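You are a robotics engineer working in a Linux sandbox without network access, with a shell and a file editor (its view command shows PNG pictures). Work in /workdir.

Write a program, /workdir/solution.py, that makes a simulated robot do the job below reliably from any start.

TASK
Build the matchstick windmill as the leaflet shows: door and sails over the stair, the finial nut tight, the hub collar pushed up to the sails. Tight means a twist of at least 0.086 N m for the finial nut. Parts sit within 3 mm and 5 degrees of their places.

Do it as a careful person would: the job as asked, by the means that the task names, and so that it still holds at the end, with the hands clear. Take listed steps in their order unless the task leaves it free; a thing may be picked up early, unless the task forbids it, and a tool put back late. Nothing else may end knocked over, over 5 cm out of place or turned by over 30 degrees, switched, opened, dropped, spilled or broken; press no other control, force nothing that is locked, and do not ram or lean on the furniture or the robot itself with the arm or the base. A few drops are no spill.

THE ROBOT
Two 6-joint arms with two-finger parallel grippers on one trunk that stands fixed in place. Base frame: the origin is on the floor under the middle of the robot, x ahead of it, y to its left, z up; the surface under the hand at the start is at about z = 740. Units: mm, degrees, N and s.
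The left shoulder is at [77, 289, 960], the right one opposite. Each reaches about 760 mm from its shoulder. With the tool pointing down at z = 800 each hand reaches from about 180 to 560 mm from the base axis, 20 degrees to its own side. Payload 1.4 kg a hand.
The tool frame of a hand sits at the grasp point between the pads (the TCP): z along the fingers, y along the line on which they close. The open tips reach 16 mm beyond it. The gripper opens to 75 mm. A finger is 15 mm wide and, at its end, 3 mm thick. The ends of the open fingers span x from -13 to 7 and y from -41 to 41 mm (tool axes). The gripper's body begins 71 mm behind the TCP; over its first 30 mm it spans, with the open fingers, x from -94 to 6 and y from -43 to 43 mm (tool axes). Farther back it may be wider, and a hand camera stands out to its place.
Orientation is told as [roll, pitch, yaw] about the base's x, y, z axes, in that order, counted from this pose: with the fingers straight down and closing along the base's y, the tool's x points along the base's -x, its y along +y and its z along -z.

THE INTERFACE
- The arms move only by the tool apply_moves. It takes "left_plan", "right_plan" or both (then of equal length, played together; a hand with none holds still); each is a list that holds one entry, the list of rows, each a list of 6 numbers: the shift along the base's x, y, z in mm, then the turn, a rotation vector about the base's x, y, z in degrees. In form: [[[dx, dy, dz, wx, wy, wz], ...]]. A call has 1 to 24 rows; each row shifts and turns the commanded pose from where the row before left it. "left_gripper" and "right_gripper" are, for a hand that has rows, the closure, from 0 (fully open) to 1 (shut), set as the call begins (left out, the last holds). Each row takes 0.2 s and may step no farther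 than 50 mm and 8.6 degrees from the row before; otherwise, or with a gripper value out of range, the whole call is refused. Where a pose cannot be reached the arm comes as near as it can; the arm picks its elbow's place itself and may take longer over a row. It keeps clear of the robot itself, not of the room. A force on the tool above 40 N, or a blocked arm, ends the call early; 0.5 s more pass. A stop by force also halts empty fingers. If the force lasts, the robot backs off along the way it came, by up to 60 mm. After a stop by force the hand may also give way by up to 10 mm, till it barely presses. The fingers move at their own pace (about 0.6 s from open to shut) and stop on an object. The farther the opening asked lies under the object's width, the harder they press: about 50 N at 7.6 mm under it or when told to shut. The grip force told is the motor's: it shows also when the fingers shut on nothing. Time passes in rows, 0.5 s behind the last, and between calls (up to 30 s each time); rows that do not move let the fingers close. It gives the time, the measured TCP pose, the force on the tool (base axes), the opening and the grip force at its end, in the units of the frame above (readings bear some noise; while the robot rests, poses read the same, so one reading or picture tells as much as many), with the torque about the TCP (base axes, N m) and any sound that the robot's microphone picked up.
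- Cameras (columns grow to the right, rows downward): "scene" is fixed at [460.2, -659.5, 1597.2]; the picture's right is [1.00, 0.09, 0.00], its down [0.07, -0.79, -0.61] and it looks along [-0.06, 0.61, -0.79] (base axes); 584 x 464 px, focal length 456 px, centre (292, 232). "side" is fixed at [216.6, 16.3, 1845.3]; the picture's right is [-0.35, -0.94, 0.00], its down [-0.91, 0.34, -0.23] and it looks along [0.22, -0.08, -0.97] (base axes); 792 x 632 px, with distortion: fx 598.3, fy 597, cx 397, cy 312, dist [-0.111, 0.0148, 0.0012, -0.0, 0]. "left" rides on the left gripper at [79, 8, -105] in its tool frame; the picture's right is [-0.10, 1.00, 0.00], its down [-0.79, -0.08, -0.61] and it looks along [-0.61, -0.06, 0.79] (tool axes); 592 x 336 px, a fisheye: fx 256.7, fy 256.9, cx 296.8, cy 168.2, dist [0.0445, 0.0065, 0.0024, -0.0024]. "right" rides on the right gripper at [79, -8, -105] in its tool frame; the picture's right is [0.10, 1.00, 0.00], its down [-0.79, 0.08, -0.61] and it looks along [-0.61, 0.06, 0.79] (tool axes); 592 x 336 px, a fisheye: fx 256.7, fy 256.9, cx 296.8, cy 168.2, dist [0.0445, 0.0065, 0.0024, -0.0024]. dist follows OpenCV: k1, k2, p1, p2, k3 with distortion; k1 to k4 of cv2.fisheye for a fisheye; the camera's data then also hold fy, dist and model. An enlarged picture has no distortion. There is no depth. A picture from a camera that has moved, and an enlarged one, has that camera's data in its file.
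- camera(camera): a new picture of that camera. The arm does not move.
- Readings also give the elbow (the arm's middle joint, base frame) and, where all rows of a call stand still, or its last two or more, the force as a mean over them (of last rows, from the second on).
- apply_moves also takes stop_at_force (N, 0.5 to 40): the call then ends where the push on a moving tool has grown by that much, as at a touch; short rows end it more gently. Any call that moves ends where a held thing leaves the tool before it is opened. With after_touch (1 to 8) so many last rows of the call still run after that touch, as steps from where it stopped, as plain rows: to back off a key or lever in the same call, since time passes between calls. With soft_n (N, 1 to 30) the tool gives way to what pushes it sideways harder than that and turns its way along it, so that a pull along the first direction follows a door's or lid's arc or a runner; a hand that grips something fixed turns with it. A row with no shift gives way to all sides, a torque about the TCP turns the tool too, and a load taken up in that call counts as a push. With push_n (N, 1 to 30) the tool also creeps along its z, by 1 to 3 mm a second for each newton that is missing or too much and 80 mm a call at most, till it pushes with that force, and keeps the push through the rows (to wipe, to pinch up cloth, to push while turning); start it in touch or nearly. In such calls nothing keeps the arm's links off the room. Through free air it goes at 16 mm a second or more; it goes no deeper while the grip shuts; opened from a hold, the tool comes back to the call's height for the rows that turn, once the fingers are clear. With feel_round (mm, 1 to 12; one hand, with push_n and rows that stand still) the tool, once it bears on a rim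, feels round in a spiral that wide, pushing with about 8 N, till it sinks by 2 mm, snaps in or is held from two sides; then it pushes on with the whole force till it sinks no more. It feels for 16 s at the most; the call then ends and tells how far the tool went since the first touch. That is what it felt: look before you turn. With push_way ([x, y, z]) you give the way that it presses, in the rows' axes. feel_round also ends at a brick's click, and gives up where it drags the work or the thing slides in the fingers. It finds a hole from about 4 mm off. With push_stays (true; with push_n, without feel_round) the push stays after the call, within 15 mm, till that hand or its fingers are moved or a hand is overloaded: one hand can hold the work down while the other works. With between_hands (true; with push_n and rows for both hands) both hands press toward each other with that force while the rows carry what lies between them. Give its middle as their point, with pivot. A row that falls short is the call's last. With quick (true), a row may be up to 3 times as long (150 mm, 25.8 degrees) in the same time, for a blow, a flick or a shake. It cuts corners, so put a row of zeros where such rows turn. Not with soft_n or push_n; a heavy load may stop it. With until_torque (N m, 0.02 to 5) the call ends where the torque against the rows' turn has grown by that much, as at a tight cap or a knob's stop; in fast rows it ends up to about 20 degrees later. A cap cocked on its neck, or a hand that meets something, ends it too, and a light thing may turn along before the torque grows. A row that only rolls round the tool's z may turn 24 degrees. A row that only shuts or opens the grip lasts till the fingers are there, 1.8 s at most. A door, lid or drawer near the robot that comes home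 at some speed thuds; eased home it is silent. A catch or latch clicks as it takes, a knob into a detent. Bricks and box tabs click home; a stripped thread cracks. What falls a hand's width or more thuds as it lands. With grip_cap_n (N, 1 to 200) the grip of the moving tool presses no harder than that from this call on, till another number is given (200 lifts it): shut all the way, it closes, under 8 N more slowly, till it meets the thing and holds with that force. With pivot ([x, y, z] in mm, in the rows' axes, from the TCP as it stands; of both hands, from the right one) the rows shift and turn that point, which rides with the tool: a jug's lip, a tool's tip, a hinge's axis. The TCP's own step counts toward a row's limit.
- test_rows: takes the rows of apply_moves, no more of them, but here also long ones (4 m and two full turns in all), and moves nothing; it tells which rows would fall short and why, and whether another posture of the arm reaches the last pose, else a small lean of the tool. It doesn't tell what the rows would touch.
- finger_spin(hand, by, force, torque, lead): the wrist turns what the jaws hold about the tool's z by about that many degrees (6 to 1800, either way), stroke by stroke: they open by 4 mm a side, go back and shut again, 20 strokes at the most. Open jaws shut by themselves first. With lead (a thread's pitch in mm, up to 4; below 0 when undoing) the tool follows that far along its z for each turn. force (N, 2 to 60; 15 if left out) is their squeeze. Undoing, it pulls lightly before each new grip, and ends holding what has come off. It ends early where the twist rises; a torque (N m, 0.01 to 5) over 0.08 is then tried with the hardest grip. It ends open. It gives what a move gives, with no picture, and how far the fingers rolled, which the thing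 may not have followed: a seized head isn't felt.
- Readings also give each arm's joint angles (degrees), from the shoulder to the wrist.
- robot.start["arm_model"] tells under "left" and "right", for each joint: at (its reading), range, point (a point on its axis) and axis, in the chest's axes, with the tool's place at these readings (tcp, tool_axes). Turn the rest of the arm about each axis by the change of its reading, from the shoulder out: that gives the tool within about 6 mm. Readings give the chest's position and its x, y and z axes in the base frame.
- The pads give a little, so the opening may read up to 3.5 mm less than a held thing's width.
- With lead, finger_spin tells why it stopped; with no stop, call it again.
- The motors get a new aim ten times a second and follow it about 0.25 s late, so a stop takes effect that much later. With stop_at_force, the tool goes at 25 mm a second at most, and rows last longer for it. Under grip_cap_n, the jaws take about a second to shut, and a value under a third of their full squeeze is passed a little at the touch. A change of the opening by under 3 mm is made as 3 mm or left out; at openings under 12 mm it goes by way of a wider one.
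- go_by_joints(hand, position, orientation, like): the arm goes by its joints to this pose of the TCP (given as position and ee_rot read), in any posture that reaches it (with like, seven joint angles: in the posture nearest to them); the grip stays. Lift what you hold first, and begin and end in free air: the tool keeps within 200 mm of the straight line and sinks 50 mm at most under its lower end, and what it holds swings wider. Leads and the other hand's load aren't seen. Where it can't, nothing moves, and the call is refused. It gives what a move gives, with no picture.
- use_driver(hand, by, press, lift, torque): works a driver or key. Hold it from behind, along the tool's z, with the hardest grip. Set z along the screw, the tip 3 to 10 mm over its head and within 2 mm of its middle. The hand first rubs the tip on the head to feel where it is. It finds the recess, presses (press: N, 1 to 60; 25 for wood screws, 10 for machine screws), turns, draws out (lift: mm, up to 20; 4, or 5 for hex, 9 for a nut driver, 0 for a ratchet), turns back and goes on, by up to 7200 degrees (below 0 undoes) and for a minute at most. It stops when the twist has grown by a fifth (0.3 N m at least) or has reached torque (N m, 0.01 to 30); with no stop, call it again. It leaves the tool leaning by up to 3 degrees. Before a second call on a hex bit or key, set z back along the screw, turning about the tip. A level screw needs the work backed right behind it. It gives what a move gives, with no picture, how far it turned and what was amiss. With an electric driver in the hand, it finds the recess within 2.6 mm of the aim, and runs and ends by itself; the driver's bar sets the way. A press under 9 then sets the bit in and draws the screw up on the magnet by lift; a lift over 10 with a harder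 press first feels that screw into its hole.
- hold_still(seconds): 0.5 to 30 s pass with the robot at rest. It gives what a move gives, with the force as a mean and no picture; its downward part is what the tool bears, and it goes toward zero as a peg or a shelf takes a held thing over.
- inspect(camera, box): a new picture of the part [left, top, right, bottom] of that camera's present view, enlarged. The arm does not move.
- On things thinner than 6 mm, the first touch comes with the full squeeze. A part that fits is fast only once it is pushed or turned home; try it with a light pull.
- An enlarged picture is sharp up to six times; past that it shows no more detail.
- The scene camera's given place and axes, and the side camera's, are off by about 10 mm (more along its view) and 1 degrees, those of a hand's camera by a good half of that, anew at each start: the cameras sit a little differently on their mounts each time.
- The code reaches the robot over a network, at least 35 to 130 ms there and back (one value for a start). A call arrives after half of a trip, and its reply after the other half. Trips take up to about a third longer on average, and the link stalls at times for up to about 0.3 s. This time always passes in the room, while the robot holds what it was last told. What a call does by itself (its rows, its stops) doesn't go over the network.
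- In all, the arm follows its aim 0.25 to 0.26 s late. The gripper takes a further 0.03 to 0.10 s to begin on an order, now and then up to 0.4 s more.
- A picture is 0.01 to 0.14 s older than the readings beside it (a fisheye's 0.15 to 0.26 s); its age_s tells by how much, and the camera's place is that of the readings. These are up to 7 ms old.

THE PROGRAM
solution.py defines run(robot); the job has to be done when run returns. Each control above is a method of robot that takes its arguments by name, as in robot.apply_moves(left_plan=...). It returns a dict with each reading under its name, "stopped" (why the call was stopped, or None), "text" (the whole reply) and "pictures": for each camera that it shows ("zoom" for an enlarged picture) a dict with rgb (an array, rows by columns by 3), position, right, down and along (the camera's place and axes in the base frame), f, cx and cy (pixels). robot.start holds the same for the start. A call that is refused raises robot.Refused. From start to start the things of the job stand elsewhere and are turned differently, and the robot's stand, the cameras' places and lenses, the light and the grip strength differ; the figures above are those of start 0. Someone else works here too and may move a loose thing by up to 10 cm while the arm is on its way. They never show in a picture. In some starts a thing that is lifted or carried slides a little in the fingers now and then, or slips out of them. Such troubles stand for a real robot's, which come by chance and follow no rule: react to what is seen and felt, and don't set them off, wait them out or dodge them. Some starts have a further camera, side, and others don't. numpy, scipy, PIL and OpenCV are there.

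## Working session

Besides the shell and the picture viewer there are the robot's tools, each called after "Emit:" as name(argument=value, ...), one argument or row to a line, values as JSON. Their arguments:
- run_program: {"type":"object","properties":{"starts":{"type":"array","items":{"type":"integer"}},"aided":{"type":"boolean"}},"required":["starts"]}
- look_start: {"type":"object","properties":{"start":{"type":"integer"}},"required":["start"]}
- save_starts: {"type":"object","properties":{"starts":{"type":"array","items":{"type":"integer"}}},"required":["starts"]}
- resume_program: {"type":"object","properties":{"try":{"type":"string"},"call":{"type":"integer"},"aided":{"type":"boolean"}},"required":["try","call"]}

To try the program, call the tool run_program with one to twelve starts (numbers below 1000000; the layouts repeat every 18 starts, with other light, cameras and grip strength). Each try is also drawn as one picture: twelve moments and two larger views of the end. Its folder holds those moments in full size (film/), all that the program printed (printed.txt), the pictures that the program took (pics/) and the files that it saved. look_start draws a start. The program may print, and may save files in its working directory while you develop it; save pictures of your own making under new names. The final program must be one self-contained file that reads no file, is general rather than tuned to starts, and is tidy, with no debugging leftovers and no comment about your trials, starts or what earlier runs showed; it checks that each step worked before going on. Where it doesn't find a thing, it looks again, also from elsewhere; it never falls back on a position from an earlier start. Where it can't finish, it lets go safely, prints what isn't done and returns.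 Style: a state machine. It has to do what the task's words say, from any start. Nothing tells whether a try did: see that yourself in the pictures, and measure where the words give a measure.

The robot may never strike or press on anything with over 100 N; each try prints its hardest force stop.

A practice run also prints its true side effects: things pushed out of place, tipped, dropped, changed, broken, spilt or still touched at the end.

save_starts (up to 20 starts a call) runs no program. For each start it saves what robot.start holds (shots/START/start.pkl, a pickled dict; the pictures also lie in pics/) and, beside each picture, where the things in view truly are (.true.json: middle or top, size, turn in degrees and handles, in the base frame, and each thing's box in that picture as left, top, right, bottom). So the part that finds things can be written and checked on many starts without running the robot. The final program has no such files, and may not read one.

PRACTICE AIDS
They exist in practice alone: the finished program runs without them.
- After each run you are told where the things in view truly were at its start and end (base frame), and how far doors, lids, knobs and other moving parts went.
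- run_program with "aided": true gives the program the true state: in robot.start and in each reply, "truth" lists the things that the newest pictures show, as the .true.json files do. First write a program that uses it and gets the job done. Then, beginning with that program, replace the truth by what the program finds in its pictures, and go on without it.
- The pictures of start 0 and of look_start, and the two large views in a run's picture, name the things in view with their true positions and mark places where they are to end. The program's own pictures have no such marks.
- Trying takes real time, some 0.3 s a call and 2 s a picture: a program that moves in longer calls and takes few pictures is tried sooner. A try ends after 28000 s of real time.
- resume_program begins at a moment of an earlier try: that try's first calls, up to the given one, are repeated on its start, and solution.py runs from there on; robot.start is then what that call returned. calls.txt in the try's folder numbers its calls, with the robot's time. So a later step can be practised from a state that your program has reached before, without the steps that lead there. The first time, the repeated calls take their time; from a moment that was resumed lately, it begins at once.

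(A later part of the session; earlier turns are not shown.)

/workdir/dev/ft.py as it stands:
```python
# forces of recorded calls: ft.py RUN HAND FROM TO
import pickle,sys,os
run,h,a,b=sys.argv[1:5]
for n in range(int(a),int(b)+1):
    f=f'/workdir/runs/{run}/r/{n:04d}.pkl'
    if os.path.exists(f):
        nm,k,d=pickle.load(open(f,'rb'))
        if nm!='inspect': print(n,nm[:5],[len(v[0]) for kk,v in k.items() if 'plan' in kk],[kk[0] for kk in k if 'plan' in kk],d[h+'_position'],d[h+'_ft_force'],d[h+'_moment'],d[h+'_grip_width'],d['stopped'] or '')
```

Emit:
run_program(
  starts=[78,61,62,64,55,57,65],
)

```text
start 78: the program ran to its end; ended at 1993 s after 1074 calls; force stops 0; side effects: none; picture: runs/053_start78/film.png
truly, at the start (base frame, mm): door tier middle [292.0, 323.0, 772.0], turned -134.0 degrees; wide tier middle [515.0, 478.0, 772.0], turned 164.0 degrees; mill gallery middle [458.0, 606.0, 765.0], turned 0.0 degrees; medium tier middle [295.0, 101.0, 772.0], turned 59.0 degrees; narrow tier middle [447.0, 315.0, 772.0], turned -12.0 degrees; door stair middle [257.0, 228.0, 752.0], turned -154.0 degrees; mill head middle [467.0, 17.0, 781.0], turned 175.0 degrees; mill roof middle [589.0, -182.0, 759.0], turned -66.0 degrees; tail vane middle [493.0, -185.0, 778.0], turned -90.0 degrees; wind shaft middle [350.0, 40.0, 760.0], turned -90.0 degrees; sail arm middle [545.0, 31.0, 764.0], turned -98.0 degrees; sail arm middle [324.0, -95.0, 818.0], turned -3.0 degrees; hub collar middle [324.0, -190.0, 763.0], turned -90.0 degrees; finial nut middle [387.0, 9.0, 761.0], turned 14.0 degrees; rubbing cork middle [269.0, -382.0, 771.0], turned -90.0 degrees; burnisher middle [339.0, -382.0, 779.0], turned -90.0 degrees
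truly, at the end (base frame, mm): door tier middle [449.0, 180.0, 784.0], turned -92.0 degrees; wide tier middle [449.0, 180.0, 814.0], turned 179.0 degrees; mill gallery middle [449.0, 180.0, 838.0], turned -89.0 degrees; medium tier middle [450.0, 181.0, 862.0], turned -89.0 degrees; narrow tier middle [450.0, 181.0, 892.0], turned 1.0 degrees; door stair middle [401.0, 181.0, 770.0], turned -90.0 degrees; mill head middle [458.0, 181.0, 931.0], turned -90.0 degrees; mill roof middle [450.0, 181.0, 939.0], turned -2.0 degrees; tail vane middle [492.0, 181.0, 941.0], turned -90.0 degrees; wind shaft middle [406.0, 181.0, 916.0], turned -90.0 degrees; sail arm middle [400.0, 181.0, 915.0], turned -90.0 degrees; sail arm middle [393.0, 181.0, 915.0], turned 0.0 degrees; hub collar middle [384.0, 181.0, 914.0], turned -90.0 degrees; finial nut middle [450.0, 181.0, 962.0], turned -161.0 degrees; rubbing cork middle [269.0, -382.0, 771.0], turned -90.0 degrees; burnisher middle [339.0, -382.0, 779.0], turned -90.0 degrees
setback: the head does not go on
setback: the finial nut is not where it was
the windmill is built
calls 1074 2936s

start 61: the program ran to its end; ended at 2084 s after 993 calls; force stops 1, the hardest at 40 N; side effects: none; picture: runs/053_start61/film.png
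truly, at the start (base frame, mm): door tier middle [442.0, 420.0, 772.0], turned 38.0 degrees; wide tier middle [298.0, 616.0, 768.0], turned 177.0 degrees; mill gallery middle [336.0, 428.0, 766.0], turned 167.0 degrees; medium tier middle [431.0, 578.0, 772.0], turned -33.0 degrees; narrow tier middle [304.0, 236.0, 772.0], turned 140.0 degrees; door stair middle [340.0, 334.0, 758.0], turned 177.0 degrees; mill head middle [349.0, -19.0, 781.0], turned -175.0 degrees; mill roof middle [502.0, -125.0, 763.0], turned -157.0 degrees; tail vane middle [493.0, -185.0, 778.0], turned -90.0 degrees; wind shaft middle [350.0, 40.0, 760.0], turned -90.0 degrees; sail arm middle [499.0, 33.0, 764.0], turned 156.0 degrees; sail arm middle [324.0, -95.0, 818.0], turned -12.0 degrees; hub collar middle [324.0, -190.0, 763.0], turned -90.0 degrees; finial nut middle [255.0, -168.0, 748.0], turned 142.0 degrees; burnisher middle [339.0, -382.0, 779.0], turned -90.0 degrees; rubbing cork middle [269.0, -382.0, 771.0], turned -90.0 degrees
truly, at the end (base frame, mm): door tier middle [449.0, 180.0, 784.0], turned -88.0 degrees; wide tier middle [449.0, 180.0, 814.0], turned -87.0 degrees; mill gallery middle [449.0, 180.0, 838.0], turned 3.0 degrees; medium tier middle [449.0, 180.0, 862.0], turned -89.0 degrees; narrow tier middle [449.0, 180.0, 892.0], turned -180.0 degrees; door stair middle [402.0, 180.0, 770.0], turned -91.0 degrees; mill head middle [457.0, 180.0, 931.0], turned -90.0 degrees; mill roof middle [450.0, 180.0, 939.0], turned -88.0 degrees; tail vane middle [492.0, 180.0, 941.0], turned -90.0 degrees; wind shaft middle [406.0, 180.0, 916.0], turned -90.0 degrees; sail arm middle [400.0, 180.0, 915.0], turned 90.0 degrees; sail arm middle [393.0, 180.0,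 915.0], turned 0.0 degrees; hub collar middle [383.0, 180.0, 914.0], turned -90.0 degrees; finial nut middle [450.0, 180.0, 962.0], turned 100.0 degrees; rubbing cork middle [269.0, -382.0, 771.0], turned -90.0 degrees; burnisher middle [339.0, -382.0, 779.0], turned -90.0 degrees
setback: the left arm was stopped: stopped in row 8 (left hand): the held thing left the tool; the commanded pose is now the measured one
the windmill is built
calls 993 2948s

start 62: the program ran to its end; ended at 1966 s after 999 calls; force stops 0; side effects: none; picture: runs/053_start62/film.png
truly, at the start (base frame, mm): door tier middle [338.0, 213.0, 772.0], turned 113.0 degrees; wide tier middle [442.0, 317.0, 772.0], turned -55.0 degrees; mill gallery middle [448.0, 430.0, 766.0], turned 123.0 degrees; medium tier middle [351.0, 120.0, 772.0], turned 105.0 degrees; narrow tier middle [521.0, 237.0, 772.0], turned 30.0 degrees; door stair middle [357.0, 336.0, 758.0], turned 143.0 degrees; mill head middle [621.0, -282.0, 781.0], turned 69.0 degrees; mill roof middle [510.0, -335.0, 763.0], turned 17.0 degrees; tail vane middle [543.0, -285.0, 778.0], turned -90.0 degrees; wind shaft middle [401.0, -60.0, 760.0], turned -90.0 degrees; sail arm middle [337.0, -5.0, 764.0], turned 104.0 degrees; sail arm middle [374.0, -195.0, 818.0], turned 17.0 degrees; hub collar middle [374.0, -290.0, 763.0], turned -90.0 degrees; finial nut middle [401.0, -329.0, 761.0], turned 139.0 degrees; rubbing cork middle [319.0, -482.0, 771.0], turned -90.0 degrees; wax tin middle [319.0, -562.0, 760.0], turned -90.0 degrees
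truly, at the end (base frame, mm): door tier middle [499.0, 80.0, 784.0], turned -90.0 degrees; wide tier middle [499.0, 80.0, 814.0], turned 1.0 degrees; mill gallery middle [499.0, 80.0, 838.0], turned 91.0 degrees; medium tier middle [499.0, 80.0, 862.0], turned 91.0 degrees; narrow tier middle [499.0, 80.0, 892.0], turned 1.0 degrees; door stair middle [451.0, 80.0, 770.0], turned -90.0 degrees; mill head middle [506.0, 80.0, 931.0], turned -89.0 degrees; mill roof middle [499.0, 80.0, 939.0], turned 1.0 degrees; tail vane middle [543.0, -285.0, 778.0], turned -90.0 degrees; wind shaft middle [401.0, -60.0, 760.0], turned -90.0 degrees; sail arm middle [337.0, -5.0, 764.0], turned 104.0 degrees; sail arm middle [374.0, -195.0, 818.0], turned 174.0 degrees; hub collar middle [374.0, -290.0, 763.0], turned -90.0 degrees; finial nut middle [366.0, -349.0, 748.0], turned -77.0 degrees; rubbing cork middle [319.0, -482.0, 771.0], turned -90.0 degrees; burnisher middle [389.0, -482.0, 779.0], turned -90.0 degrees
setback: the right arm was stopped: stopped in row 5 (right hand): the held thing left the tool; the commanded pose is now the measured one
setback: the finial nut is not where it was
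setback: the finial nut is not where it was
setback: the finial nut is not where it was
setback: the finial nut is not where it was
setback: the finial nut is not where it was
setback: the finial nut is not where it was
setback: the finial nut is not where it was
setback: the finial nut is not where it was
setback: the finial nut is not where it was
setback: the finial nut is not where it was
setback: the finial nut is not where it was
setback: the finial nut is not where it was
not done: the finial nut is not on; the tail vane is not on; the wind shaft is not on; the red sail is not on; the blue sail is not on; the hub collar is not on; the finial nut is not tight
calls 999 1798s

start 64: the program ran to its end; ended at 1904 s after 978 calls; force stops 0; side effects: none; picture: runs/053_start64/film.png
truly, at the start (base frame, mm): door tier middle [453.0, 319.0, 772.0], turned -107.0 degrees; wide tier middle [573.0, 540.0, 772.0], turned -151.0 degrees; mill gallery middle [604.0, 445.0, 766.0], turned -90.0 degrees; medium tier middle [353.0, 209.0, 767.0], turned 79.0 degrees; narrow tier middle [518.0, 429.0, 772.0], turned -63.0 degrees; door stair middle [363.0, 483.0, 754.0], turned 100.0 degrees; mill head middle [684.0, -163.0, 779.0], turned 111.0 degrees; mill roof middle [486.0, -251.0, 760.0], turned 162.0 degrees; tail vane middle [593.0, -185.0, 778.0], turned -90.0 degrees; wind shaft middle [450.0, 40.0, 760.0], turned -90.0 degrees; sail arm middle [609.0, -43.0, 764.0], turned 108.0 degrees; sail arm middle [424.0, -95.0, 818.0], turned -167.0 degrees; hub collar middle [424.0, -190.0, 763.0], turned -90.0 degrees; finial nut middle [399.0, 115.0, 761.0], turned -33.0 degrees; rubbing cork middle [369.0, -382.0, 771.0], turned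 -90.0 degrees; wax tin middle [369.0, -462.0, 760.0], turned -90.0 degrees
truly, at the end (base frame, mm): door tier middle [549.0, 180.0, 784.0], turned -91.0 degrees; wide tier middle [549.0, 180.0, 814.0], turned -180.0 degrees; mill gallery middle [550.0, 180.0, 838.0], turned -88.0 degrees; medium tier middle [550.0, 181.0, 862.0], turned -178.0 degrees; narrow tier middle [550.0, 181.0, 892.0], turned -89.0 degrees; door stair middle [501.0, 180.0, 770.0], turned -90.0 degrees; mill head middle [558.0, 181.0, 931.0], turned -90.0 degrees; mill roof middle [550.0, 181.0, 939.0], turned -88.0 degrees; tail vane middle [592.0, 181.0, 941.0], turned -90.0 degrees; wind shaft middle [507.0, 181.0, 916.0], turned -90.0 degrees; sail arm middle [501.0, 181.0, 915.0], turned 90.0 degrees; sail arm middle [494.0, 181.0, 915.0], turned 0.0 degrees; hub collar middle [484.0, 181.0, 914.0], turned 0.0 degrees; finial nut middle [550.0, 181.0, 962.0], turned -157.0 degrees; rubbing cork middle [369.0, -382.0, 771.0], turned -90.0 degrees; wax tin middle [369.0, -462.0, 760.0], turned -90.0 degrees
setback: no hand can take the stair to its place
setback: no hand can take the stair to its place
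setback: no hand can take the stair to its place
setback: the fingers have not closed on the gallery as they should
the windmill is built
calls 978 2717s

start 55: the program ran to its end; ended at 2037 s after 1070 calls; force stops 0; side effects: none; picture: runs/053_start55/film.png
truly, at the start (base frame, mm): door tier middle [329.0, 268.0, 772.0], turned -16.0 degrees; wide tier middle [306.0, 130.0, 768.0], turned -59.0 degrees; mill gallery middle [566.0, 171.0, 766.0], turned -178.0 degrees; medium tier middle [455.0, 230.0, 772.0], turned 174.0 degrees; narrow tier middle [514.0, 413.0, 772.0], turned -40.0 degrees; door stair middle [347.0, 380.0, 758.0], turned 103.0 degrees; mill head middle [306.0, -56.0, 778.0], turned 100.0 degrees; mill roof middle [363.0, -163.0, 763.0], turned -71.0 degrees; tail vane middle [543.0, -335.0, 778.0], turned -90.0 degrees; wind shaft middle [400.0, -110.0, 760.0], turned -90.0 degrees; sail arm middle [539.0, -220.0, 764.0], turned -11.0 degrees; sail arm middle [374.0, -245.0, 818.0], turned -6.0 degrees; hub collar middle [374.0, -340.0, 763.0], turned -90.0 degrees; finial nut middle [467.0, -102.0, 761.0], turned 18.0 degrees; rubbing cork middle [319.0, -532.0, 771.0], turned -90.0 degrees; burnisher middle [389.0, -532.0, 779.0], turned -90.0 degrees
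truly, at the end (base frame, mm): door tier middle [499.0, 30.0, 784.0], turned -93.0 degrees; wide tier middle [499.0, 30.0, 814.0], turned 0.0 degrees; mill gallery middle [499.0, 30.0, 838.0], turned -180.0 degrees; medium tier middle [500.0, 30.0, 862.0], turned 179.0 degrees; narrow tier middle [500.0, 30.0, 892.0], turned -91.0 degrees; door stair middle [451.0, 31.0, 770.0], turned -90.0 degrees; mill head middle [508.0, 30.0, 931.0], turned -91.0 degrees; mill roof middle [500.0, 30.0, 939.0], turned 1.0 degrees; tail vane middle [542.0, 30.0, 941.0], turned -91.0 degrees; wind shaft middle [457.0, 31.0, 916.0], turned -91.0 degrees; sail arm middle [451.0, 31.0, 915.0], turned 89.0 degrees; sail arm middle [444.0, 31.0, 915.0], turned -2.0 degrees; hub collar middle [434.0, 31.0, 914.0], turned 89.0 degrees; finial nut middle [500.0, 30.0, 962.0], turned -137.0 degrees; rubbing cork middle [319.0, -532.0, 771.0], turned -90.0 degrees; burnisher middle [389.0, -532.0, 779.0], turned -90.0 degrees
setback: the left arm was stopped: stopped in row 6 (left hand): the held thing left the tool; the commanded pose is now the measured one
setback: the fingers have not closed on the finial nut as they should
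the windmill is built
calls 1070 3018s

start 57: the program ran to its end; ended at 3087 s after 1552 calls; force stops 0; side effects: none; picture: runs/053_start57/film.png
truly, at the start (base frame, mm): door tier middle [480.0, 299.0, 772.0], turned 127.0 degrees; wide tier middle [256.0, 157.0, 772.0], turned 103.0 degrees; mill gallery middle [472.0, 484.0, 766.0], turned 152.0 degrees; medium tier middle [203.0, 431.0, 767.0], turned 104.0 degrees; narrow tier middle [278.0, 563.0, 772.0], turned -3.0 degrees; door stair middle [377.0, 392.0, 758.0], turned -152.0 degrees; mill head middle [343.0, -298.0, 760.0], turned -98.0 degrees; mill roof middle [452.0, -254.0, 759.0], turned 63.0 degrees; tail vane middle [443.0, -185.0, 778.0], turned -90.0 degrees; wind shaft middle [300.0, 40.0, 760.0], turned -90.0 degrees; sail arm middle [565.0, -173.0, 743.0], turned -101.0 degrees; sail arm middle [274.0, -95.0, 818.0], turned -165.0 degrees; hub collar middle [274.0, -190.0, 763.0], turned -90.0 degrees; finial nut middle [520.0, 175.0, 761.0], turned 123.0 degrees; mill ground middle [389.0, 180.0, 763.0], turned -90.0 degrees; windmill kit board middle [374.0, 180.0, 759.0], turned -90.0 degrees
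truly, at the end (base frame, mm): door tier middle [399.0, 180.0, 784.0], turned -88.0 degrees; wide tier middle [400.0, 180.0, 814.0], turned 1.0 degrees; mill gallery middle [400.0, 179.0, 838.0], turned -179.0 degrees; medium tier middle [400.0, 179.0, 862.0], turned -179.0 degrees; narrow tier middle [400.0, 179.0, 892.0], turned 0.0 degrees; door stair middle [351.0, 181.0, 770.0], turned -90.0 degrees; mill head middle [408.0, 179.0, 931.0], turned -90.0 degrees; mill roof middle [401.0, 178.0, 939.0], turned 89.0 degrees; tail vane middle [443.0, 179.0, 941.0], turned -90.0 degrees; wind shaft middle [357.0, 179.0, 916.0], turned -91.0 degrees; sail arm middle [351.0, 179.0, 915.0], turned -91.0 degrees; sail arm middle [344.0, 180.0, 915.0], turned 179.0 degrees; hub collar middle [334.0, 179.0, 914.0], turned 89.0 degrees; finial nut middle [401.0, 179.0, 962.0], turned -174.0 degrees; burnisher middle [289.0, -382.0, 779.0], turned -90.0 degrees; rubbing cork middle [219.0, -382.0, 771.0], turned -90.0 degrees
setback: the left arm fell short
setback: the right arm fell short
setback: the red sail does not go on
setback: the red sail does not go on
setback: the left arm was stopped: stopped in row 5 (left hand): the held thing left the tool; the commanded pose is now the measured one
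setback: the blue sail is not where it was
setback: the blue sail is not where it was
setback: the blue sail is not where it was
setback: the blue sail is not where it was
setback: the blue sail is not where it was
setback: the blue sail is not where it was
setback: the left hand finds no place to look from
setback: the left hand finds no place to look from
setback: the left hand finds no place to look from
the windmill is built
calls 1552 3796s

start 65: the program ran to its end; ended at 1969 s after 1009 calls; force stops 0; side effects: none; picture: runs/053_start65/film.png
truly, at the start (base frame, mm): door tier middle [497.0, 390.0, 772.0], turned -151.0 degrees; wide tier middle [355.0, 206.0, 772.0], turned -162.0 degrees; mill gallery middle [315.0, 429.0, 765.0], turned 24.0 degrees; medium tier middle [430.0, 591.0, 772.0], turned 26.0 degrees; narrow tier middle [597.0, 499.0, 772.0], turned -130.0 degrees; door stair middle [363.0, 294.0, 758.0], turned 45.0 degrees; mill head middle [489.0, 113.0, 781.0], turned -35.0 degrees; mill roof middle [319.0, -198.0, 759.0], turned 39.0 degrees; tail vane middle [543.0, -135.0, 778.0], turned -90.0 degrees; wind shaft middle [400.0, 90.0, 760.0], turned -90.0 degrees; sail arm middle [529.0, -35.0, 764.0], turned 24.0 degrees; sail arm middle [374.0, -45.0, 818.0], turned -10.0 degrees; hub collar middle [374.0, -140.0, 763.0], turned -90.0 degrees; finial nut middle [675.0, -82.0, 748.0], turned 175.0 degrees; rubbing cork middle [319.0, -332.0, 771.0], turned -90.0 degrees; burnisher middle [389.0, -332.0, 779.0], turned -90.0 degrees
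truly, at the end (base frame, mm): door tier middle [499.0, 230.0, 784.0], turned -89.0 degrees; wide tier middle [499.0, 230.0, 814.0], turned 1.0 degrees; mill gallery middle [499.0, 230.0, 838.0], turned 2.0 degrees; medium tier middle [499.0, 230.0, 862.0], turned 2.0 degrees; narrow tier middle [500.0, 231.0, 892.0], turned -178.0 degrees; door stair middle [451.0, 230.0, 770.0], turned -90.0 degrees; mill head middle [508.0, 231.0, 931.0], turned -88.0 degrees; mill roof middle [500.0, 231.0, 939.0], turned -179.0 degrees; tail vane middle [542.0, 232.0, 941.0], turned -88.0 degrees; wind shaft middle [456.0, 230.0, 916.0], turned -90.0 degrees; sail arm middle [450.0, 231.0, 915.0], turned -90.0 degrees; sail arm middle [443.0, 230.0, 915.0], turned 1.0 degrees; hub collar middle [434.0, 230.0, 914.0], turned -179.0 degrees; finial nut middle [500.0, 231.0, 962.0], turned 150.0 degrees; rubbing cork middle [319.0, -332.0, 771.0], turned -90.0 degrees; wax tin middle [319.0, -412.0, 760.0], turned -90.0 degrees
setback: the roof is not where it was
setback: the left arm was stopped: stopped in row 7 (left hand): the held thing left the tool; the commanded pose is now the measured one
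setback: the tail vane and its seat are not seen well
the windmill is built
calls 1009 2846s
```

```bash
cd /workdir; n=$(grep -n '!!' runs/053_start62/log.txt | head -1 | cut -d: -f1); sed -n "$((n-14)),$((n+60))p" runs/053_start62/log.txt | grep -v -E "yaws|mill sta|== (recover|review|make_room)" | cut -c1-170; grep -E "seen fini|!!" runs/053_start62/log.txt | tail -22 | cut -c1-150
```

```text
359 == locate finial nut 767s
363  seen finial nut [ -72.7 -409.2    8.1] up [0.95, 0.31, -0.04] s0.70 c1.7 lead 11.1 n2
363 == plan finial nut 784s
363  plan R cost 21.6 w 17.8 open 33.8 33.8 lean 90 q [ 31.  34. 114. -57.  59.   6.]
363 == take finial nut 789s
370  confirm [1.5 2.4 -0.1|1.0 0.8 0.3] s0.60 c1.8 cam 0.62/24
371  missed [-0.3 1.4 2.0|-0.4 0.4 -0.1]
372  closed 16.1 17.8
374  load [-0.5 0.9 1.2|1.4 1.0 -0.7] s0.88 c0.2 n5 cam 0.66/31
374 == plan finial nut 812s
374  plan R cost 7.7 w 17.8 open None 33.8 lean 89 q [ 27.  38. 105. -50.  40.   4.]
374 == present finial nut 812s
375   <apply_moves> stopped in row 5 (right hand): the held thing left the tool; the commanded pose is now the measured one
375 !! the right arm was stopped: stopped in row 5 (right hand): the held thing left the tool; the commanded pose is now the measured one run<follow<travel<present<presen
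382 == locate finial nut 826s
388  joint own [-0.1 0.7 0.0|-0.4 0.2 -0.2] 0.04 par [-0.2 0.0 -0.1|-0.5 0.2 -0.2] 0.93 1.0
422  seen finial nut [-108.1 -429.2   -3. ] up [0.87, -0.5, 0.0] s0.84 c1.7 lead 6.0 n1
427 !! the finial nut is not where it was examine<locate<run
435 == locate finial nut 895s
441  joint own [-0.2 -0.2 -0.2|-0.3 0.2 -0.4] 0.05 par [-0.3 -0.7 -0.2|-0.2 0.1 -0.4] 0.92 1.0
441  joint own [-0.1 0.1 0.2|0.0 0.3 -0.0] 0.15 par [0.0 -0.0 -0.0|-0.1 0.0 -0.1] 0.95 1.0
477  seen finial nut [-108.2 -429.1   -2.5] up [0.9, -0.43, 0.03] s0.90 c1.8 lead 7.2 n1
482 !! the finial nut is not where it was examine<locate<run
490 == locate finial nut 978s
496  joint own [0.0 0.6 -0.2|-0.2 0.1 0.0] 0.04 par [-0.0 0.3 -0.2|-0.2 0.2 -0.0] 0.90 1.0
530  seen finial nut [-108.3 -429.1   -2.4] up [0.94, -0.35, 0.03] s0.89 c1.8 lead 6.7 n1
535 !! the finial nut is not where it was examine<locate<run
543 == locate finial nut 1058s
548  joint own [0.1 0.1 -0.1|-0.2 0.3 0.1] 0.03 par [-0.3 -0.1 -0.1|-0.1 0.3 0.1] 0.92 1.0
580  seen finial nut [-111.3 -428.5    3.2] up [0.48, -0.32, 0.82] s0.50 c1.7 lead 1.1 n1
585 !! the finial nut is not where it was examine<locate<run
593 == locate finial nut 1136s
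599  joint own [0.1 0.4 -0.1|-0.0 0.4 0.4] 0.07 par [-0.3 0.1 -0.1|-0.3 0.3 0.4] 0.89 1.0
637  seen finial nut [-109.8 -428.6    0.1] up [0.94, -0.34, 0.03] s0.76 c1.8 lead 5.2 n1
642 !! the finial nut is not where it was examine<locate<run
650 == locate finial nut 1228s
656  joint own [-0.4 -0.2 -0.2|0.1 0.1 0.1] 0.04 par [-0.4 0.2 -0.3|-0.2 0.3 0.1] 0.90 1.0
688  seen finial nut [-113.4 -426.1    6.2] up [0.94, -0.34, 0.02] s0.65 c1.4 lead 3.2 n1
693 !! the finial nut is not where it was examine<locate<run
701 == locate finial nut 1322s
706  joint own [0.4 -0.2 -0.2|-0.3 0.2 0.0] 0.02 par [-0.1 -0.4 -0.1|-0.2 0.1 -0.0] 0.90 1.0
738  seen finial nut [-108.5 -428.7   -1.9] up [0.89, -0.45, 0.04] s0.92 c1.6 lead 6.2 n1
743 !! the finial nut is not where it was examine<locate<run
751 == locate finial nut 1407s
757  joint own [0.3 0.3 -0.4|-0.2 0.2 -0.1] 0.08 par [0.1 0.1 -0.3|-0.3 0.1 -0.1] 0.88 1.0
791  seen finial nut [-108.  -429.1   -3.1] up [1.0, 0.0, 0.0] s0.91 c1.6 lead 6.4 n1
796 !! the finial nut is not where it was examine<locate<run
477  seen finial nut [-108.2 -429.1   -2.5] up [0.9, -0.43, 0.03] s0.90 c1.8 lead 7.2 n1
482 !! the finial nut is not where it was examine<locate<run
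530  seen finial nut [-108.3 -429.1   -2.4] up [0.94, -0.35, 0.03] s0.89 c1.8 lead 6.7 n1
535 !! the finial nut is not where it was examine<locate<run
580  seen finial nut [-111.3 -428.5    3.2] up [0.48, -0.32, 0.82] s0.50 c1.7 lead 1.1 n1
585 !! the finial nut is not where it was examine<locate<run
637  seen finial nut [-109.8 -428.6    0.1] up [0.94, -0.34, 0.03] s0.76 c1.8 lead 5.2 n1
642 !! the finial nut is not where it was examine<locate<run
688  seen finial nut [-113.4 -426.1    6.2] up [0.94, -0.34, 0.02] s0.65 c1.4 lead 3.2 n1
693 !! the finial nut is not where it was examine<locate<run
738  seen finial nut [-108.5 -428.7   -1.9] up [0.89, -0.45, 0.04] s0.92 c1.6 lead 6.2 n1
743 !! the finial nut is not where it was examine<locate<run
791  seen finial nut [-108.  -429.1   -3.1] up [1.0, 0.0, 0.0] s0.91 c1.6 lead 6.4 n1
796 !! the finial nut is not where it was examine<locate<run
841  seen finial nut [-108.  -429.2   -3. ] up [0.97, -0.26, 0.0] s0.93 c1.6 lead 6.4 n1
846 !! the finial nut is not where it was examine<locate<run
892  seen finial nut [-110.5 -427.9    1.6] up [0.92, -0.38, 0.04] s0.86 c1.6 lead 5.7 n1
896 !! the finial nut is not where it was examine<locate<run
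941  seen finial nut [-108.  -429.3   -3.1] up [0.97, -0.26, 0.0] s0.89 c1.8 lead 6.0 n1
945 !! the finial nut is not where it was examine<locate<run
990  seen finial nut [-109.2 -428.9   -0.9] up [0.93, -0.36, 0.04] s0.85 c1.8 lead 6.0 n1
995 !! the finial nut is not where it was examine<locate<run
```

```bash
cd /workdir; export OMP_NUM_THREADS=1 OPENBLAS_NUM_THREADS=1; cat dev/pic.py; python3 dev/pic.py 380 053_start62:370 053_start62:374 053_start62:422 053_start62:426 053_start62:427 053_start62:482 053_start62:535 053_start62:585 053_start62:642 053_start62:743 2>&1 | tail -3; sed -n 420,428p runs/053_start62/calls.txt | cut -c1-160
```

```text
import sys,pickle,cv2,numpy as np
# pic.py out run:n[:x0,y0,x1,y1] ...   (fractions)
out=[]
for a in sys.argv[2:]:
    p=a.split(':'); nm,k,d=pickle.load(open(f'/workdir/runs/{p[0]}/r/{int(p[1]):04d}.pkl','rb'))
    im=cv2.imdecode(list(d['pictures'].values())[0]['rgb'],1)[::-1,::-1,::-1]
    if len(p)>2:
        f=[float(x) for x in p[2].split(',')]; H,W=im.shape[:2]; im=im[int(f[1]*H):int(f[3]*H),int(f[0]*W):int(f[2]*W)]
    s=int(sys.argv[1]); im=cv2.resize(im,(s,s),interpolation=cv2.INTER_CUBIC).copy(); cv2.putText(im,':'.join(p[:2]),(4,14),0,.45,(0,255,255)); out.append(im)
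c=max(1,min(len(out),1600//s))
while len(out)%c: out.append(0*out[0])
cv2.imwrite('/workdir/tmp/a.png',np.vstack([np.hstack(out[i:i+c]) for i in range(0,len(out),c)]))
420 723.0 s apply_moves
421 724.4 s apply_moves
422 724.4 s inspect
423 726.4 s apply_moves
424 732.0 s apply_moves
425 735.2 s apply_moves
426 735.2 s inspect
427 735.3 s inspect
428 736.6 s go_by_joints
```

View /workdir/tmp/a.png

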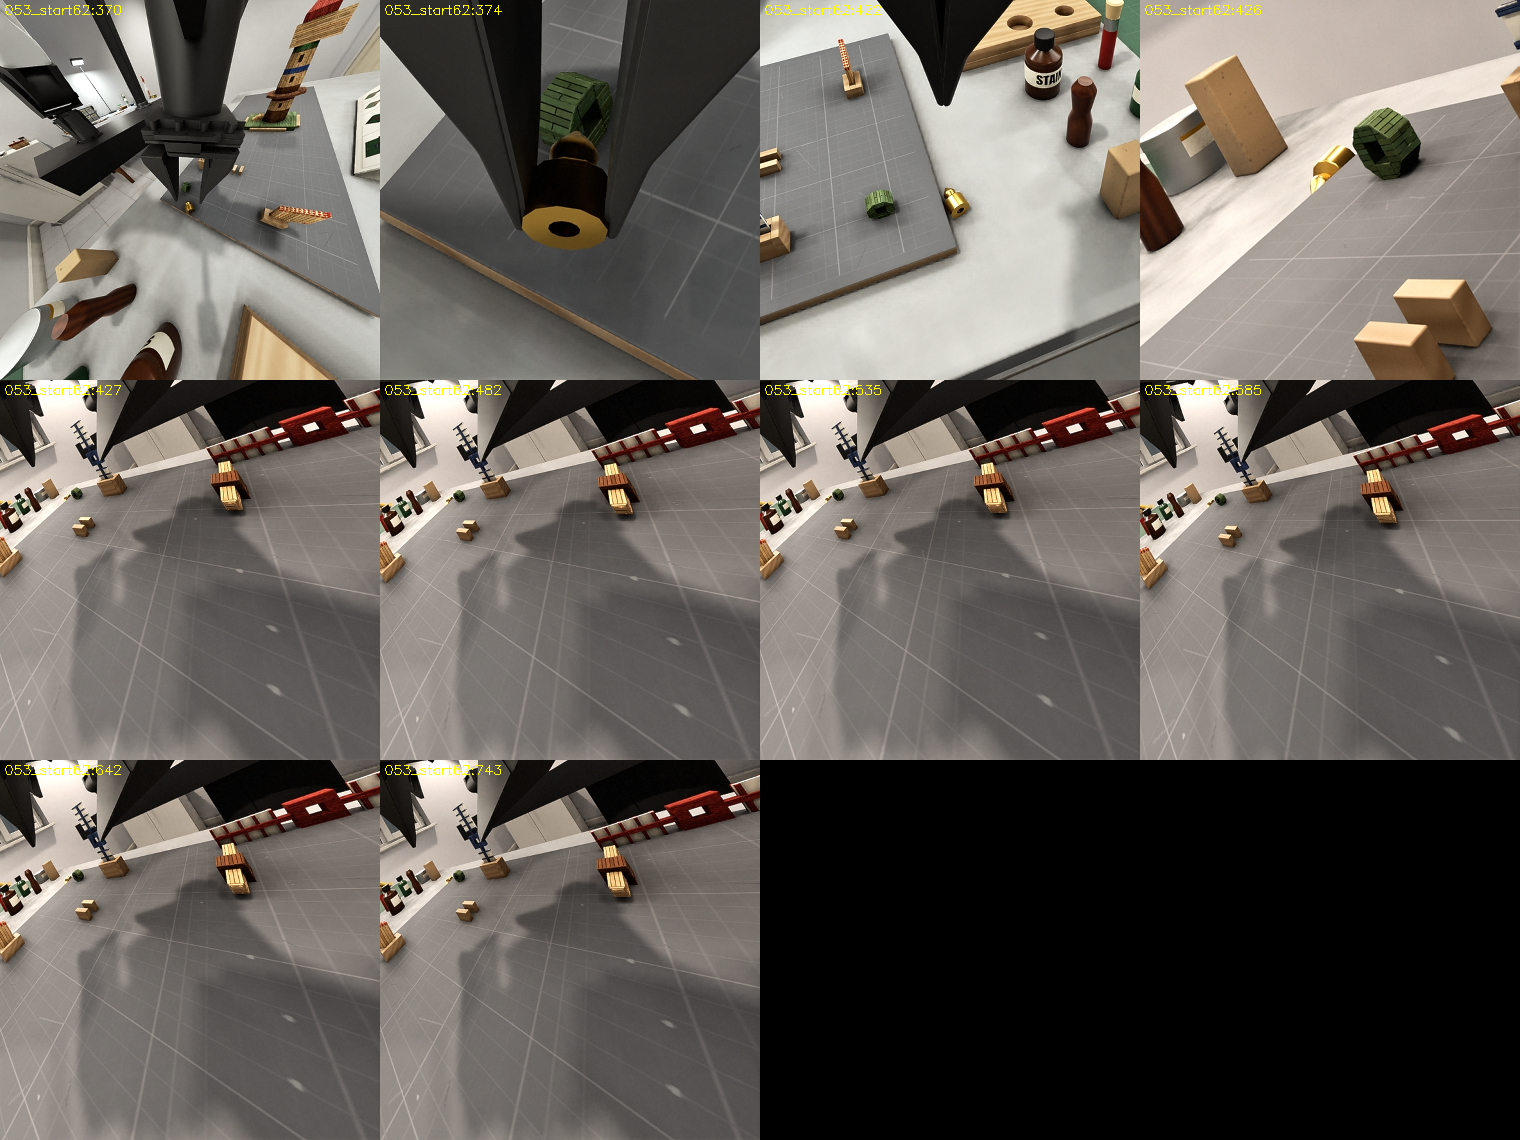

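```bash
cd /workdir; for s in 61 55 57 65; do echo "--- $s"; f=runs/053_start$s/log.txt; n=$(grep -n 'held thing left' $f | head -1 | cut -d: -f1); sed -n "$((n-9)),$((n+14))p" $f | grep -v -E "yaws|mill sta|== (recover|review|make_room)|joint own|!! the (left|right) arm was" | cut -c1-150; done; grep -n "<force>" runs/053_start61/log.txt | tail -8; grep -n -i "stopped" runs/053_start61/log.txt | cut -c1-220 | grep -v torque
```

```text
--- 61
216  plan L cost 1.1 w 42 open 58 58 lean 10 q [17. 26. 90. 49. 93. 21.]
216 == take narrow tier 520s
221  confirm [-0.2 0.3 -0.0|-0.0 -0.0 0.0] s0.92 c1.7 cam 0.82/186
222  missed [-1.7 -0.9 -0.7|-0.0 -0.1 -0.1]
223  closed 42.0 42
225  load [0.7 -0.6 0.0|-0.1 -0.4 0.6] s0.69 c1.6 n1 cam 0.90/226
225 == plan narrow tier 535s
225  plan L cost 0.0 w 42 open None 58 lean 10 q [17. 26. 90. 49. 92. 20.]
225 == present narrow tier 535s
226   <apply_moves> stopped in row 8 (left hand): the held thing left the tool; the commanded pose is now the measured one
234 == locate narrow tier 553s
249  seen narrow tier [-113.2   24.    20.5] up [0.0, 0.0, 1.0] s0.99 c1.6 lead 18.0 n1
253  seen narrow tier [-113.3   24.    20.4] up [-0.0, -0.0, 1.0] s0.94 c1.7 lead 34.9 n2
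253 == plan narrow tier 590s
253  plan L cost 1.1 w 42 open 58 58 lean 10 q [17. 26. 90. 49. 92. 21.]
253 == take narrow tier 590s
258  confirm [-0.2 -0.0 -0.0|-0.0 -0.1 -0.0] s0.90 c1.7 cam 0.86/189
259  missed [-0.6 -0.3 -0.3|-0.0 0.0 -0.0]
--- 55
55 == take stair 140s
60  confirm [0.4 0.4 -0.0|-0.0 -0.0 -0.1] s1.00 c2.4 cam 0.71/37
61  missed [0.9 0.5 0.1|0.0 0.3 -0.1]
62  closed 23.5 24
64  load [-0.4 -0.1 -0.3|-0.2 0.5 0.1] s0.78 c0.7 n1 cam 0.82/80
64 == plan stair 161s
64  plan LL cost 18.3 w 24 open None 40 lean 1 q [ 39.  38. 103.  36.  90.  98.]
64 == set_down stair 161s
66  load [-0.3 0.1 0.1|-0.2 0.2 0.1] s0.69 c1.8 n1 cam 0.86/120
67   <apply_moves> stopped in row 6 (left hand): the held thing left the tool; the commanded pose is now the measured one
70 == locate stair 177s
78  seen stair [-120.3   -9.6    6.6] up [-0.0, 0.0, 1.0] s0.89 c2.3 lead 15.5 n1
82  seen stair [-120.2   -9.7    6.5] up [-0.0, 0.0, 1.0] s0.89 c2.3 lead 33.9 n2
82 == plan stair 204s
82  plan L cost 4.3 w 24 open 40 40 lean 20 q [ 36.  46.  85.  30. 101.  34.]
82 == take stair 204s
89  confirm [0.1 -0.1 0.0|0.0 -0.0 -0.2] s0.98 c2.4 cam 0.81/50
91  missed [1.2 -0.4 1.5|0.3 0.0 -0.2]
92  closed 23.2 24
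--- 57
1175   rel [-4.9 -1.4 -0.8|-0.2 -0.1 0.1]
1179  peck 1.0 [-0.3 -0.5  0.8]
1181   rel* [-0.3 1.5 -0.6|0.1 -1.8 -0.2]
1181  entered -0.3 1.6
1184   rel [-2.2 2.3 -0.6|-0.0 -0.7 0.1]
1185   <apply_moves> stopped in row 5 (left hand): the held thing left the tool; the commanded pose is now the measured one
1195 == locate blue sail 2971s
1211  seen blue sail [-60.4 -89.9  18.8] up [0.01, 0.09, 1.0] s0.69 c0.3 lead 87.4 n1
1215 !! the blue sail is not where it was examine<locate<run
--- 65
385  confirm [-1.2 0.8 -0.0|-0.0 0.0 0.7] s0.78 c1.8 cam 0.91/41
385 == locate finial nut 860s
385 == plan finial nut 860s
385  plan L cost 8.1 w 17.8 open 33.8 33.8 lean 70 q [ 30.  14. 110.  17. 155.  52.]
385 == take finial nut 860s
391  confirm [1.3 -0.4 -0.0|0.0 -0.0 0.5] s0.84 c2.0 cam 0.78/36
393  missed [1.0 0.7 -0.8|-0.1 0.4 -0.0]
394  closed 16.0 17.8
395   <apply_moves> stopped in row 7 (left hand): the held thing left the tool; the commanded pose is now the measured one
404 == locate finial nut 885s
417  slip [-10.   0.   0.]
421  seen finial nut [-123.9  -80.3    8.9] up [1.0, -0.0, -0.0] s0.85 c2.1 lead 7.7 n1
426  seen finial nut [-123.8  -80.3    8.8] up [1.0, -0.0, -0.0] s0.85 c2.1 lead 14.8 n2
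426 == plan finial nut 916s
426  plan L cost 8.7 w 17.8 open 33.8 33.8 lean 60 q [ 27.  15. 103.  30. 145.  56.]
426 == take finial nut 917s
432  confirm [1.8 -0.6 0.0|0.0 0.0 -1.1] s0.60 c2.0 cam 0.75/36
184:226   <apply_moves> stopped in row 8 (left hand): the held thing left the tool; the commanded pose is now the measured one
185:226 !! the left arm was stopped: stopped in row 8 (left hand): the held thing left the tool; the commanded pose is now the measured one run<follow<travel<present<present
379:530   <apply_moves> stopped in row 24 (left hand): the force on the tool passed its limit at 40 N (the readings are from after the stop); the commanded pose is now the measured one
```

```bash
cd /workdir; export OMP_NUM_THREADS=1 OPENBLAS_NUM_THREADS=1; sed -n 362,392p runs/053_start61/log.txt | grep -v "joint own" | cut -c1-170; python3 dev/ft.py 053_start61 left 524 534; echo; f=runs/053_start57/log.txt; grep -n -B5 -A3 'fell short' $f | grep -v "joint own" | cut -c1-230 | head -40
```

```text
493  closed 16.4 17.8
495  stroke 12 False [0.04, -0.06, 0.06]
498  closed 17.1 17.8
500  stroke 12 False [0.02, -0.05, 0.03]
505  nut 1.6 False
506  closed 17.1 17.8
508  stroke 12 False [0.05, -0.05, 0.07]
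511  closed 16.4 17.8
513  stroke 12 False [0.05, -0.07, 0.08]
516  closed 17.1 17.8
518  stroke 12 False [0.03, -0.07, 0.06]
523  nut 0.7 False
524  closed 17.1 17.8
526  stroke 12 False [-0.03, -0.05, 0.12]
529  closed 16.8 17.8
530   <apply_moves> stopped in row 24 (left hand): the force on the tool passed its limit at 40 N (the readings are from after the stop); the commanded pose is now the me
531  stroke 12 False [0.02, 0.0, -0.04]
534  closed 16.4 17.8
536  stroke 12 False [0.0, -0.06, 0.18]
541  nut 0.0 False
542  closed 17.1 17.8
544  stroke 12 False [0.02, -0.06, 0.11]
547  closed 17.1 17.8
548   <apply_moves> stopped in row 9 (left hand): the torque grew by the amount asked; the commanded pose is now the measured one
549  stroke 12 True [-0.02, 0.0, 0.03]
554  nut 0.0 True
555  closed 16.8 17.8
524 apply [1] ['l'] [448.3, 171.6, 973.4] [-1.4, -0.2, 2.2] [0.05, 0.03, 0.0] 17.1 
525 apply [24] ['l'] [445.9, 177.3, 976.8] [-4.8, -1.3, -1.4] [0.06, -0.07, 0.1] 16.1 
526 apply [2] ['l'] [446.6, 177.8, 976.2] [-4.4, -0.6, -1.6] [-0.03, -0.05, 0.12] 16.1 
527 apply [1] ['l'] [443.5, 179.1, 975.0] [-4.6, 0.5, -1.7] [0.01, 0.0, 0.05] 36.0 
528 apply [16] ['l'] [445.2, 168.1, 972.3] [-4.3, 2.8, -2.0] [-0.03, -0.02, -0.1] 36.0 
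529 apply [1] ['l'] [445.8, 169.6, 973.7] [-1.7, 1.1, -0.4] [-0.04, 0.02, -0.03] 16.8 
530 apply [24] ['l'] [447.1, 175.9, 981.0] [3.0, 0.3, 2.9] [-0.05, 0.04, -0.04] 16.4 stopped in row 24 (left hand): the force on the tool passed its limit at 40 N (the readings are from after the stop); the commanded pose is now the measured one
531 go_by [] [] [447.0, 175.6, 981.0] [-0.5, -0.1, 1.8] [0.02, 0.0, -0.04] 16.4 
532 apply [1] ['l'] [447.0, 175.4, 981.0] [0.5, -0.2, -0.4] [0.02, 0.0, -0.03] 36.4 
533 apply [14] ['l'] [445.4, 168.4, 974.1] [-4.0, 2.8, -1.7] [-0.02, -0.03, -0.03] 36.4 
534 apply [1] ['l'] [445.1, 168.4, 974.2] [-3.1, 3.1, 0.7] [-0.05, -0.03, -0.06] 16.4 

153-222 == plan medium tier 456s
154-222  plan L cost 1.6 w 47 open 63 63 lean 20 q [  2.  21. 112.  45.  68.  93.]
155-222 == take medium tier 456s
156-228  confirm [0.4 -0.3 0.1|-0.3 -0.9 0.1] s0.96 c1.5 cam 0.83/58
157-229   <apply_moves> left hand out of reach, approached as far as the arm can: row 1 (row 1: the arm would meet the robot's body; short by 7.0 mm and 1.0 degrees)
158:230 !! the left arm fell short run<follow<reach_in<grip<take
159-230 == recover medium tier 469s
160-232 == review medium tier 470s
161-237  mill sta 0.8/0.5(0.9) doo 0.6/0.4(0.9) wid 0.7/0.4(0.9) gal 0.9/0.2(0.8) cam 0.87/563 0.89/625
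--
585-825  entered 0.3 0.2
587-828   rel* [0.3 2.4 2.0|1.1 0.7 0.6]
588-828  push 29.0 0.3 [-1.1 -2.9  2.2]
589-829   <apply_moves> right hand out of reach, approached as far as the arm can: row 2 (row 2: the arm would meet the robot's body; short by 4.0 mm and 1.0 degrees)
590:830 !! the right arm fell short run<follow<glide<slide_on<<genexpr>
591-830 == recover red sail 2183s
592-834 == plan red sail 2189s
593-834  plan R cost 5.9 w 23.5 open None 39.5 lean 90 q [ 74.  51. 108. -67. 134. -86.]
```

```bash
cd /workdir; f=runs/053_start57/log.txt; awk '$1>=780 && $1<=1130' $f | grep -v -E "joint own|yaws|mill sta|== (review|make_room)|bymill" | cut -c1-140 | head -120
```

```text
780   rel* [17.4 0.0 -0.3|-0.2 1.0 1.2]
780  push 1.6 1.2 [-2.2  0.5 -2.1]
783   rel* [17.5 -0.1 -0.1|-0.4 -0.5 1.5]
783  push 1.5 1.6 [ 2.9 -0.6  0.6]
783 == let_go wind shaft 2067s
787  seat 1.3 aside 0.1 abs [-0.0 0.0 -1.3|0.4 -1.9 0.8]
787 == accept wind shaft 2075s
787 == locate red sail 2075s
787 == plan red sail 2077s
787  plan R cost 16.6 w 23.5 open 39.5 39.5 lean 90 q [ 74.  50. 108. -66. 133. -84.]
787 == take red sail 2078s
791  confirm [-0.6 0.3 0.0|-0.0 0.0 0.5] s0.78 c1.4 cam 0.77/139
792  missed [-0.8 0.5 1.8|-0.3 0.1 0.0]
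793  closed 23.1 23.5
795  load [-0.1 -0.6 0.1|-0.5 0.3 0.3] s0.64 c1.0 n1 cam 0.76/216
795 == plan red sail 2090s
795  plan R cost 6.6 w 23.5 open None 39.5 lean 90 q [ 74.  50. 109. -67. 133. -85.]
795 == present red sail 2090s
800  load [1.2 -0.7 0.2|0.2 0.1 0.8] s0.76 c1.5 n1 cam 0.82/450 0.79/294
800   rel [-14.6 4.3 0.8|0.7 2.2 0.4]
800 == join red sail 2108s
803   rel [-8.1 2.2 -0.2|0.3 0.7 -0.0]
809  peck 0.5 [-0.3  1.1  0.3]
811   rel* [0.3 -0.7 -0.7|0.9 0.9 -0.5]
811  entered 0.3 1.0
814   rel* [-0.2 1.6 -0.6|0.2 0.6 -0.2]
814  push 30.0 0.1 [-0.9 -3.1  2. ]
817   rel [-8.4 0.7 -2.8|-0.2 0.5 0.0]
823  peck 1.0 [-0.6  1.1 -0.6]
825   rel* [0.3 -0.1 -0.2|1.4 0.7 0.4]
825  entered 0.3 0.2
828   rel* [0.3 2.4 2.0|1.1 0.7 0.6]
828  push 29.0 0.3 [-1.1 -2.9  2.2]
829   <apply_moves> right hand out of reach, approached as far as the arm can: row 2 (row 2: the arm would meet the robot's body; short by 4
830 !! the right arm fell short run<follow<glide<slide_on<<genexpr>
830 == recover red sail 2183s
834 == plan red sail 2189s
834  plan R cost 5.9 w 23.5 open None 39.5 lean 90 q [ 74.  51. 108. -67. 134. -86.]
834 == present red sail 2189s
838  load [0.4 -0.5 -0.1|0.1 0.6 -0.3] s0.73 c1.5 n1 cam 0.76/419 0.84/156
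838   rel [-11.4 -0.7 -3.0|-0.1 3.0 -1.3]
838 == join red sail 2197s
841   rel [-9.3 1.8 -1.5|-0.2 2.2 -0.1]
852  peck -1.6 [-0.3  0.3 -2.7]
855   rel [-10.1 2.8 -2.2|-0.8 1.8 -0.1]
866  peck -1.7 [-0.3  0.9 -3.1]
869   rel [-9.9 2.4 -3.0|-0.5 1.6 0.2]
879  peck -0.6 [-0.7 -0.9 -0.7]
881   rel* [-0.8 -2.1 -10.4|0.7 2.5 -0.1]
881  entered -0.8 10.6
884   rel [-8.8 1.7 -5.3|-0.2 2.1 -1.2]
894  peck -0.5 [ 0.4  1.3 -2.3]
896   rel* [-1.1 -1.0 -10.5|1.4 3.2 -1.4]
896  entered -1.1 10.6
899   rel [-9.2 0.3 -12.3|-1.8 2.2 -0.4]
907  peck -0.5 [ 0.3  1.7 -3.1]
909   rel* [-1.1 -2.2 -8.5|2.8 3.0 -1.0]
909  entered -1.1 8.8
912   rel [-10.0 2.1 -10.8|-1.2 1.9 0.1]
927  peck 0.1 [-0.7  0.7 -2.2]
929   rel* [-0.7 -0.5 -6.4|3.4 3.0 -0.0]
929  entered -0.7 6.4
932   rel [-8.4 -1.6 -7.7|-0.4 2.5 -1.4]
942  peck -0.1 [-0.8  1.2 -2. ]
944   rel* [-1.2 -1.8 -8.5|2.4 3.5 -1.3]
944  entered -1.2 8.7
947   rel [-9.1 2.6 -6.5|-1.3 2.5 -0.5]
956  peck -1.7 [ 0.6 -0.4 -1.3]
956 !! the red sail does not go on join<run
956 == recover red sail 2382s
959 == plan red sail 2385s
959  plan R cost 12.6 w 23.5 open None 39.5 lean 91 q [ 74.  51. 108. -67. 133. -85.]
959 == present red sail 2385s
963  load [-0.2 -0.2 -0.1|-0.0 0.2 0.0] s0.70 c1.4 n1 cam 0.77/423 0.88/107
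963   rel [-11.2 1.4 0.4|0.7 1.8 -0.8]
963 == join red sail 2394s
966   rel [-6.3 2.1 2.1|-0.1 0.6 -0.2]
972  peck 0.9 [-1.   0.2 -0.6]
974   rel* [-0.6 0.8 -0.7|-0.3 1.3 -0.6]
974  entered -0.6 1.0
977   rel* [-0.5 1.4 0.2|-0.5 1.5 1.0]
977  push 29.7 0.3 [-1.2 -4.   3.1]
980   rel [-9.3 2.0 -1.6|-0.8 -0.0 0.2]
985  peck -0.5 [-0.6  1.9 -0.7]
987   rel* [-0.5 -0.2 -10.2|-0.3 0.2 -0.4]
987  entered -0.5 10.2
990   rel [-4.7 -2.0 -13.2|-1.6 1.1 -0.3]
998  peck 1.3 [ 0.1  1.4 -2.7]
1000   rel* [-0.6 -0.6 -4.4|3.5 0.6 0.7]
1000  entered -0.6 4.4
1003   rel [-5.7 -1.7 -10.9|-2.0 1.5 -0.6]
1009  peck 0.4 [ 0.7  2.7 -2.7]
1011   rel* [-0.5 -0.2 -6.6|1.3 1.7 0.0]
1011  entered -0.5 6.6
1014   rel [-5.0 -0.8 -6.0|-1.1 1.5 -1.2]
1025  peck 1.7 [ 0.4  2.6 -3.3]
1027   rel* [-0.3 0.2 -6.4|1.4 1.9 -0.5]
1027  entered -0.3 6.4
1030   rel [-4.2 0.1 -5.7|-1.4 1.4 -0.9]
1034  peck 0.8 [-0.2  2.9 -1.6]
1036   rel* [-0.2 -0.4 -5.7|0.9 1.9 -0.6]
1036  entered -0.2 5.7
1039   rel [-6.4 1.9 -5.6|-1.3 1.3 0.1]
1049  peck 0.7 [ 1.2  1.6 -1.6]
1051   rel* [-0.2 0.4 -5.7|0.4 2.0 0.5]
1051  entered -0.2 5.7
1054   rel [-5.9 0.0 -4.1|-1.0 1.1 -1.2]
1069  peck 2.7 [ 0.2  1.1 -1.9]
1071   rel* [-0.0 0.5 -6.9|0.6 1.2 -0.3]
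1071  entered -0.0 6.9
1071 !! the red sail does not go on join<run
1071 == recover red sail 2635s
1078  load [0.1 -1.5 1.3|-0.5 -0.1 -0.0] s0.66 c1.7 n1 cam 0.87/478
1083  confirm [0.4 2.6 0.1|-0.1 0.0 0.0] s0.69 c1.4 cam 0.88/419
1088 == straighten red sail 2682s
1098  closed 43.8 44
1112 == locate red sail 2743s
1112 == plan red sail 2743s
1112  plan R cost 13.7 w 23.5 open 39.5 39.5 lean 90 q [ 77.  59.  86. -52. 158. -84.]
1112 == take red sail 2743s
```

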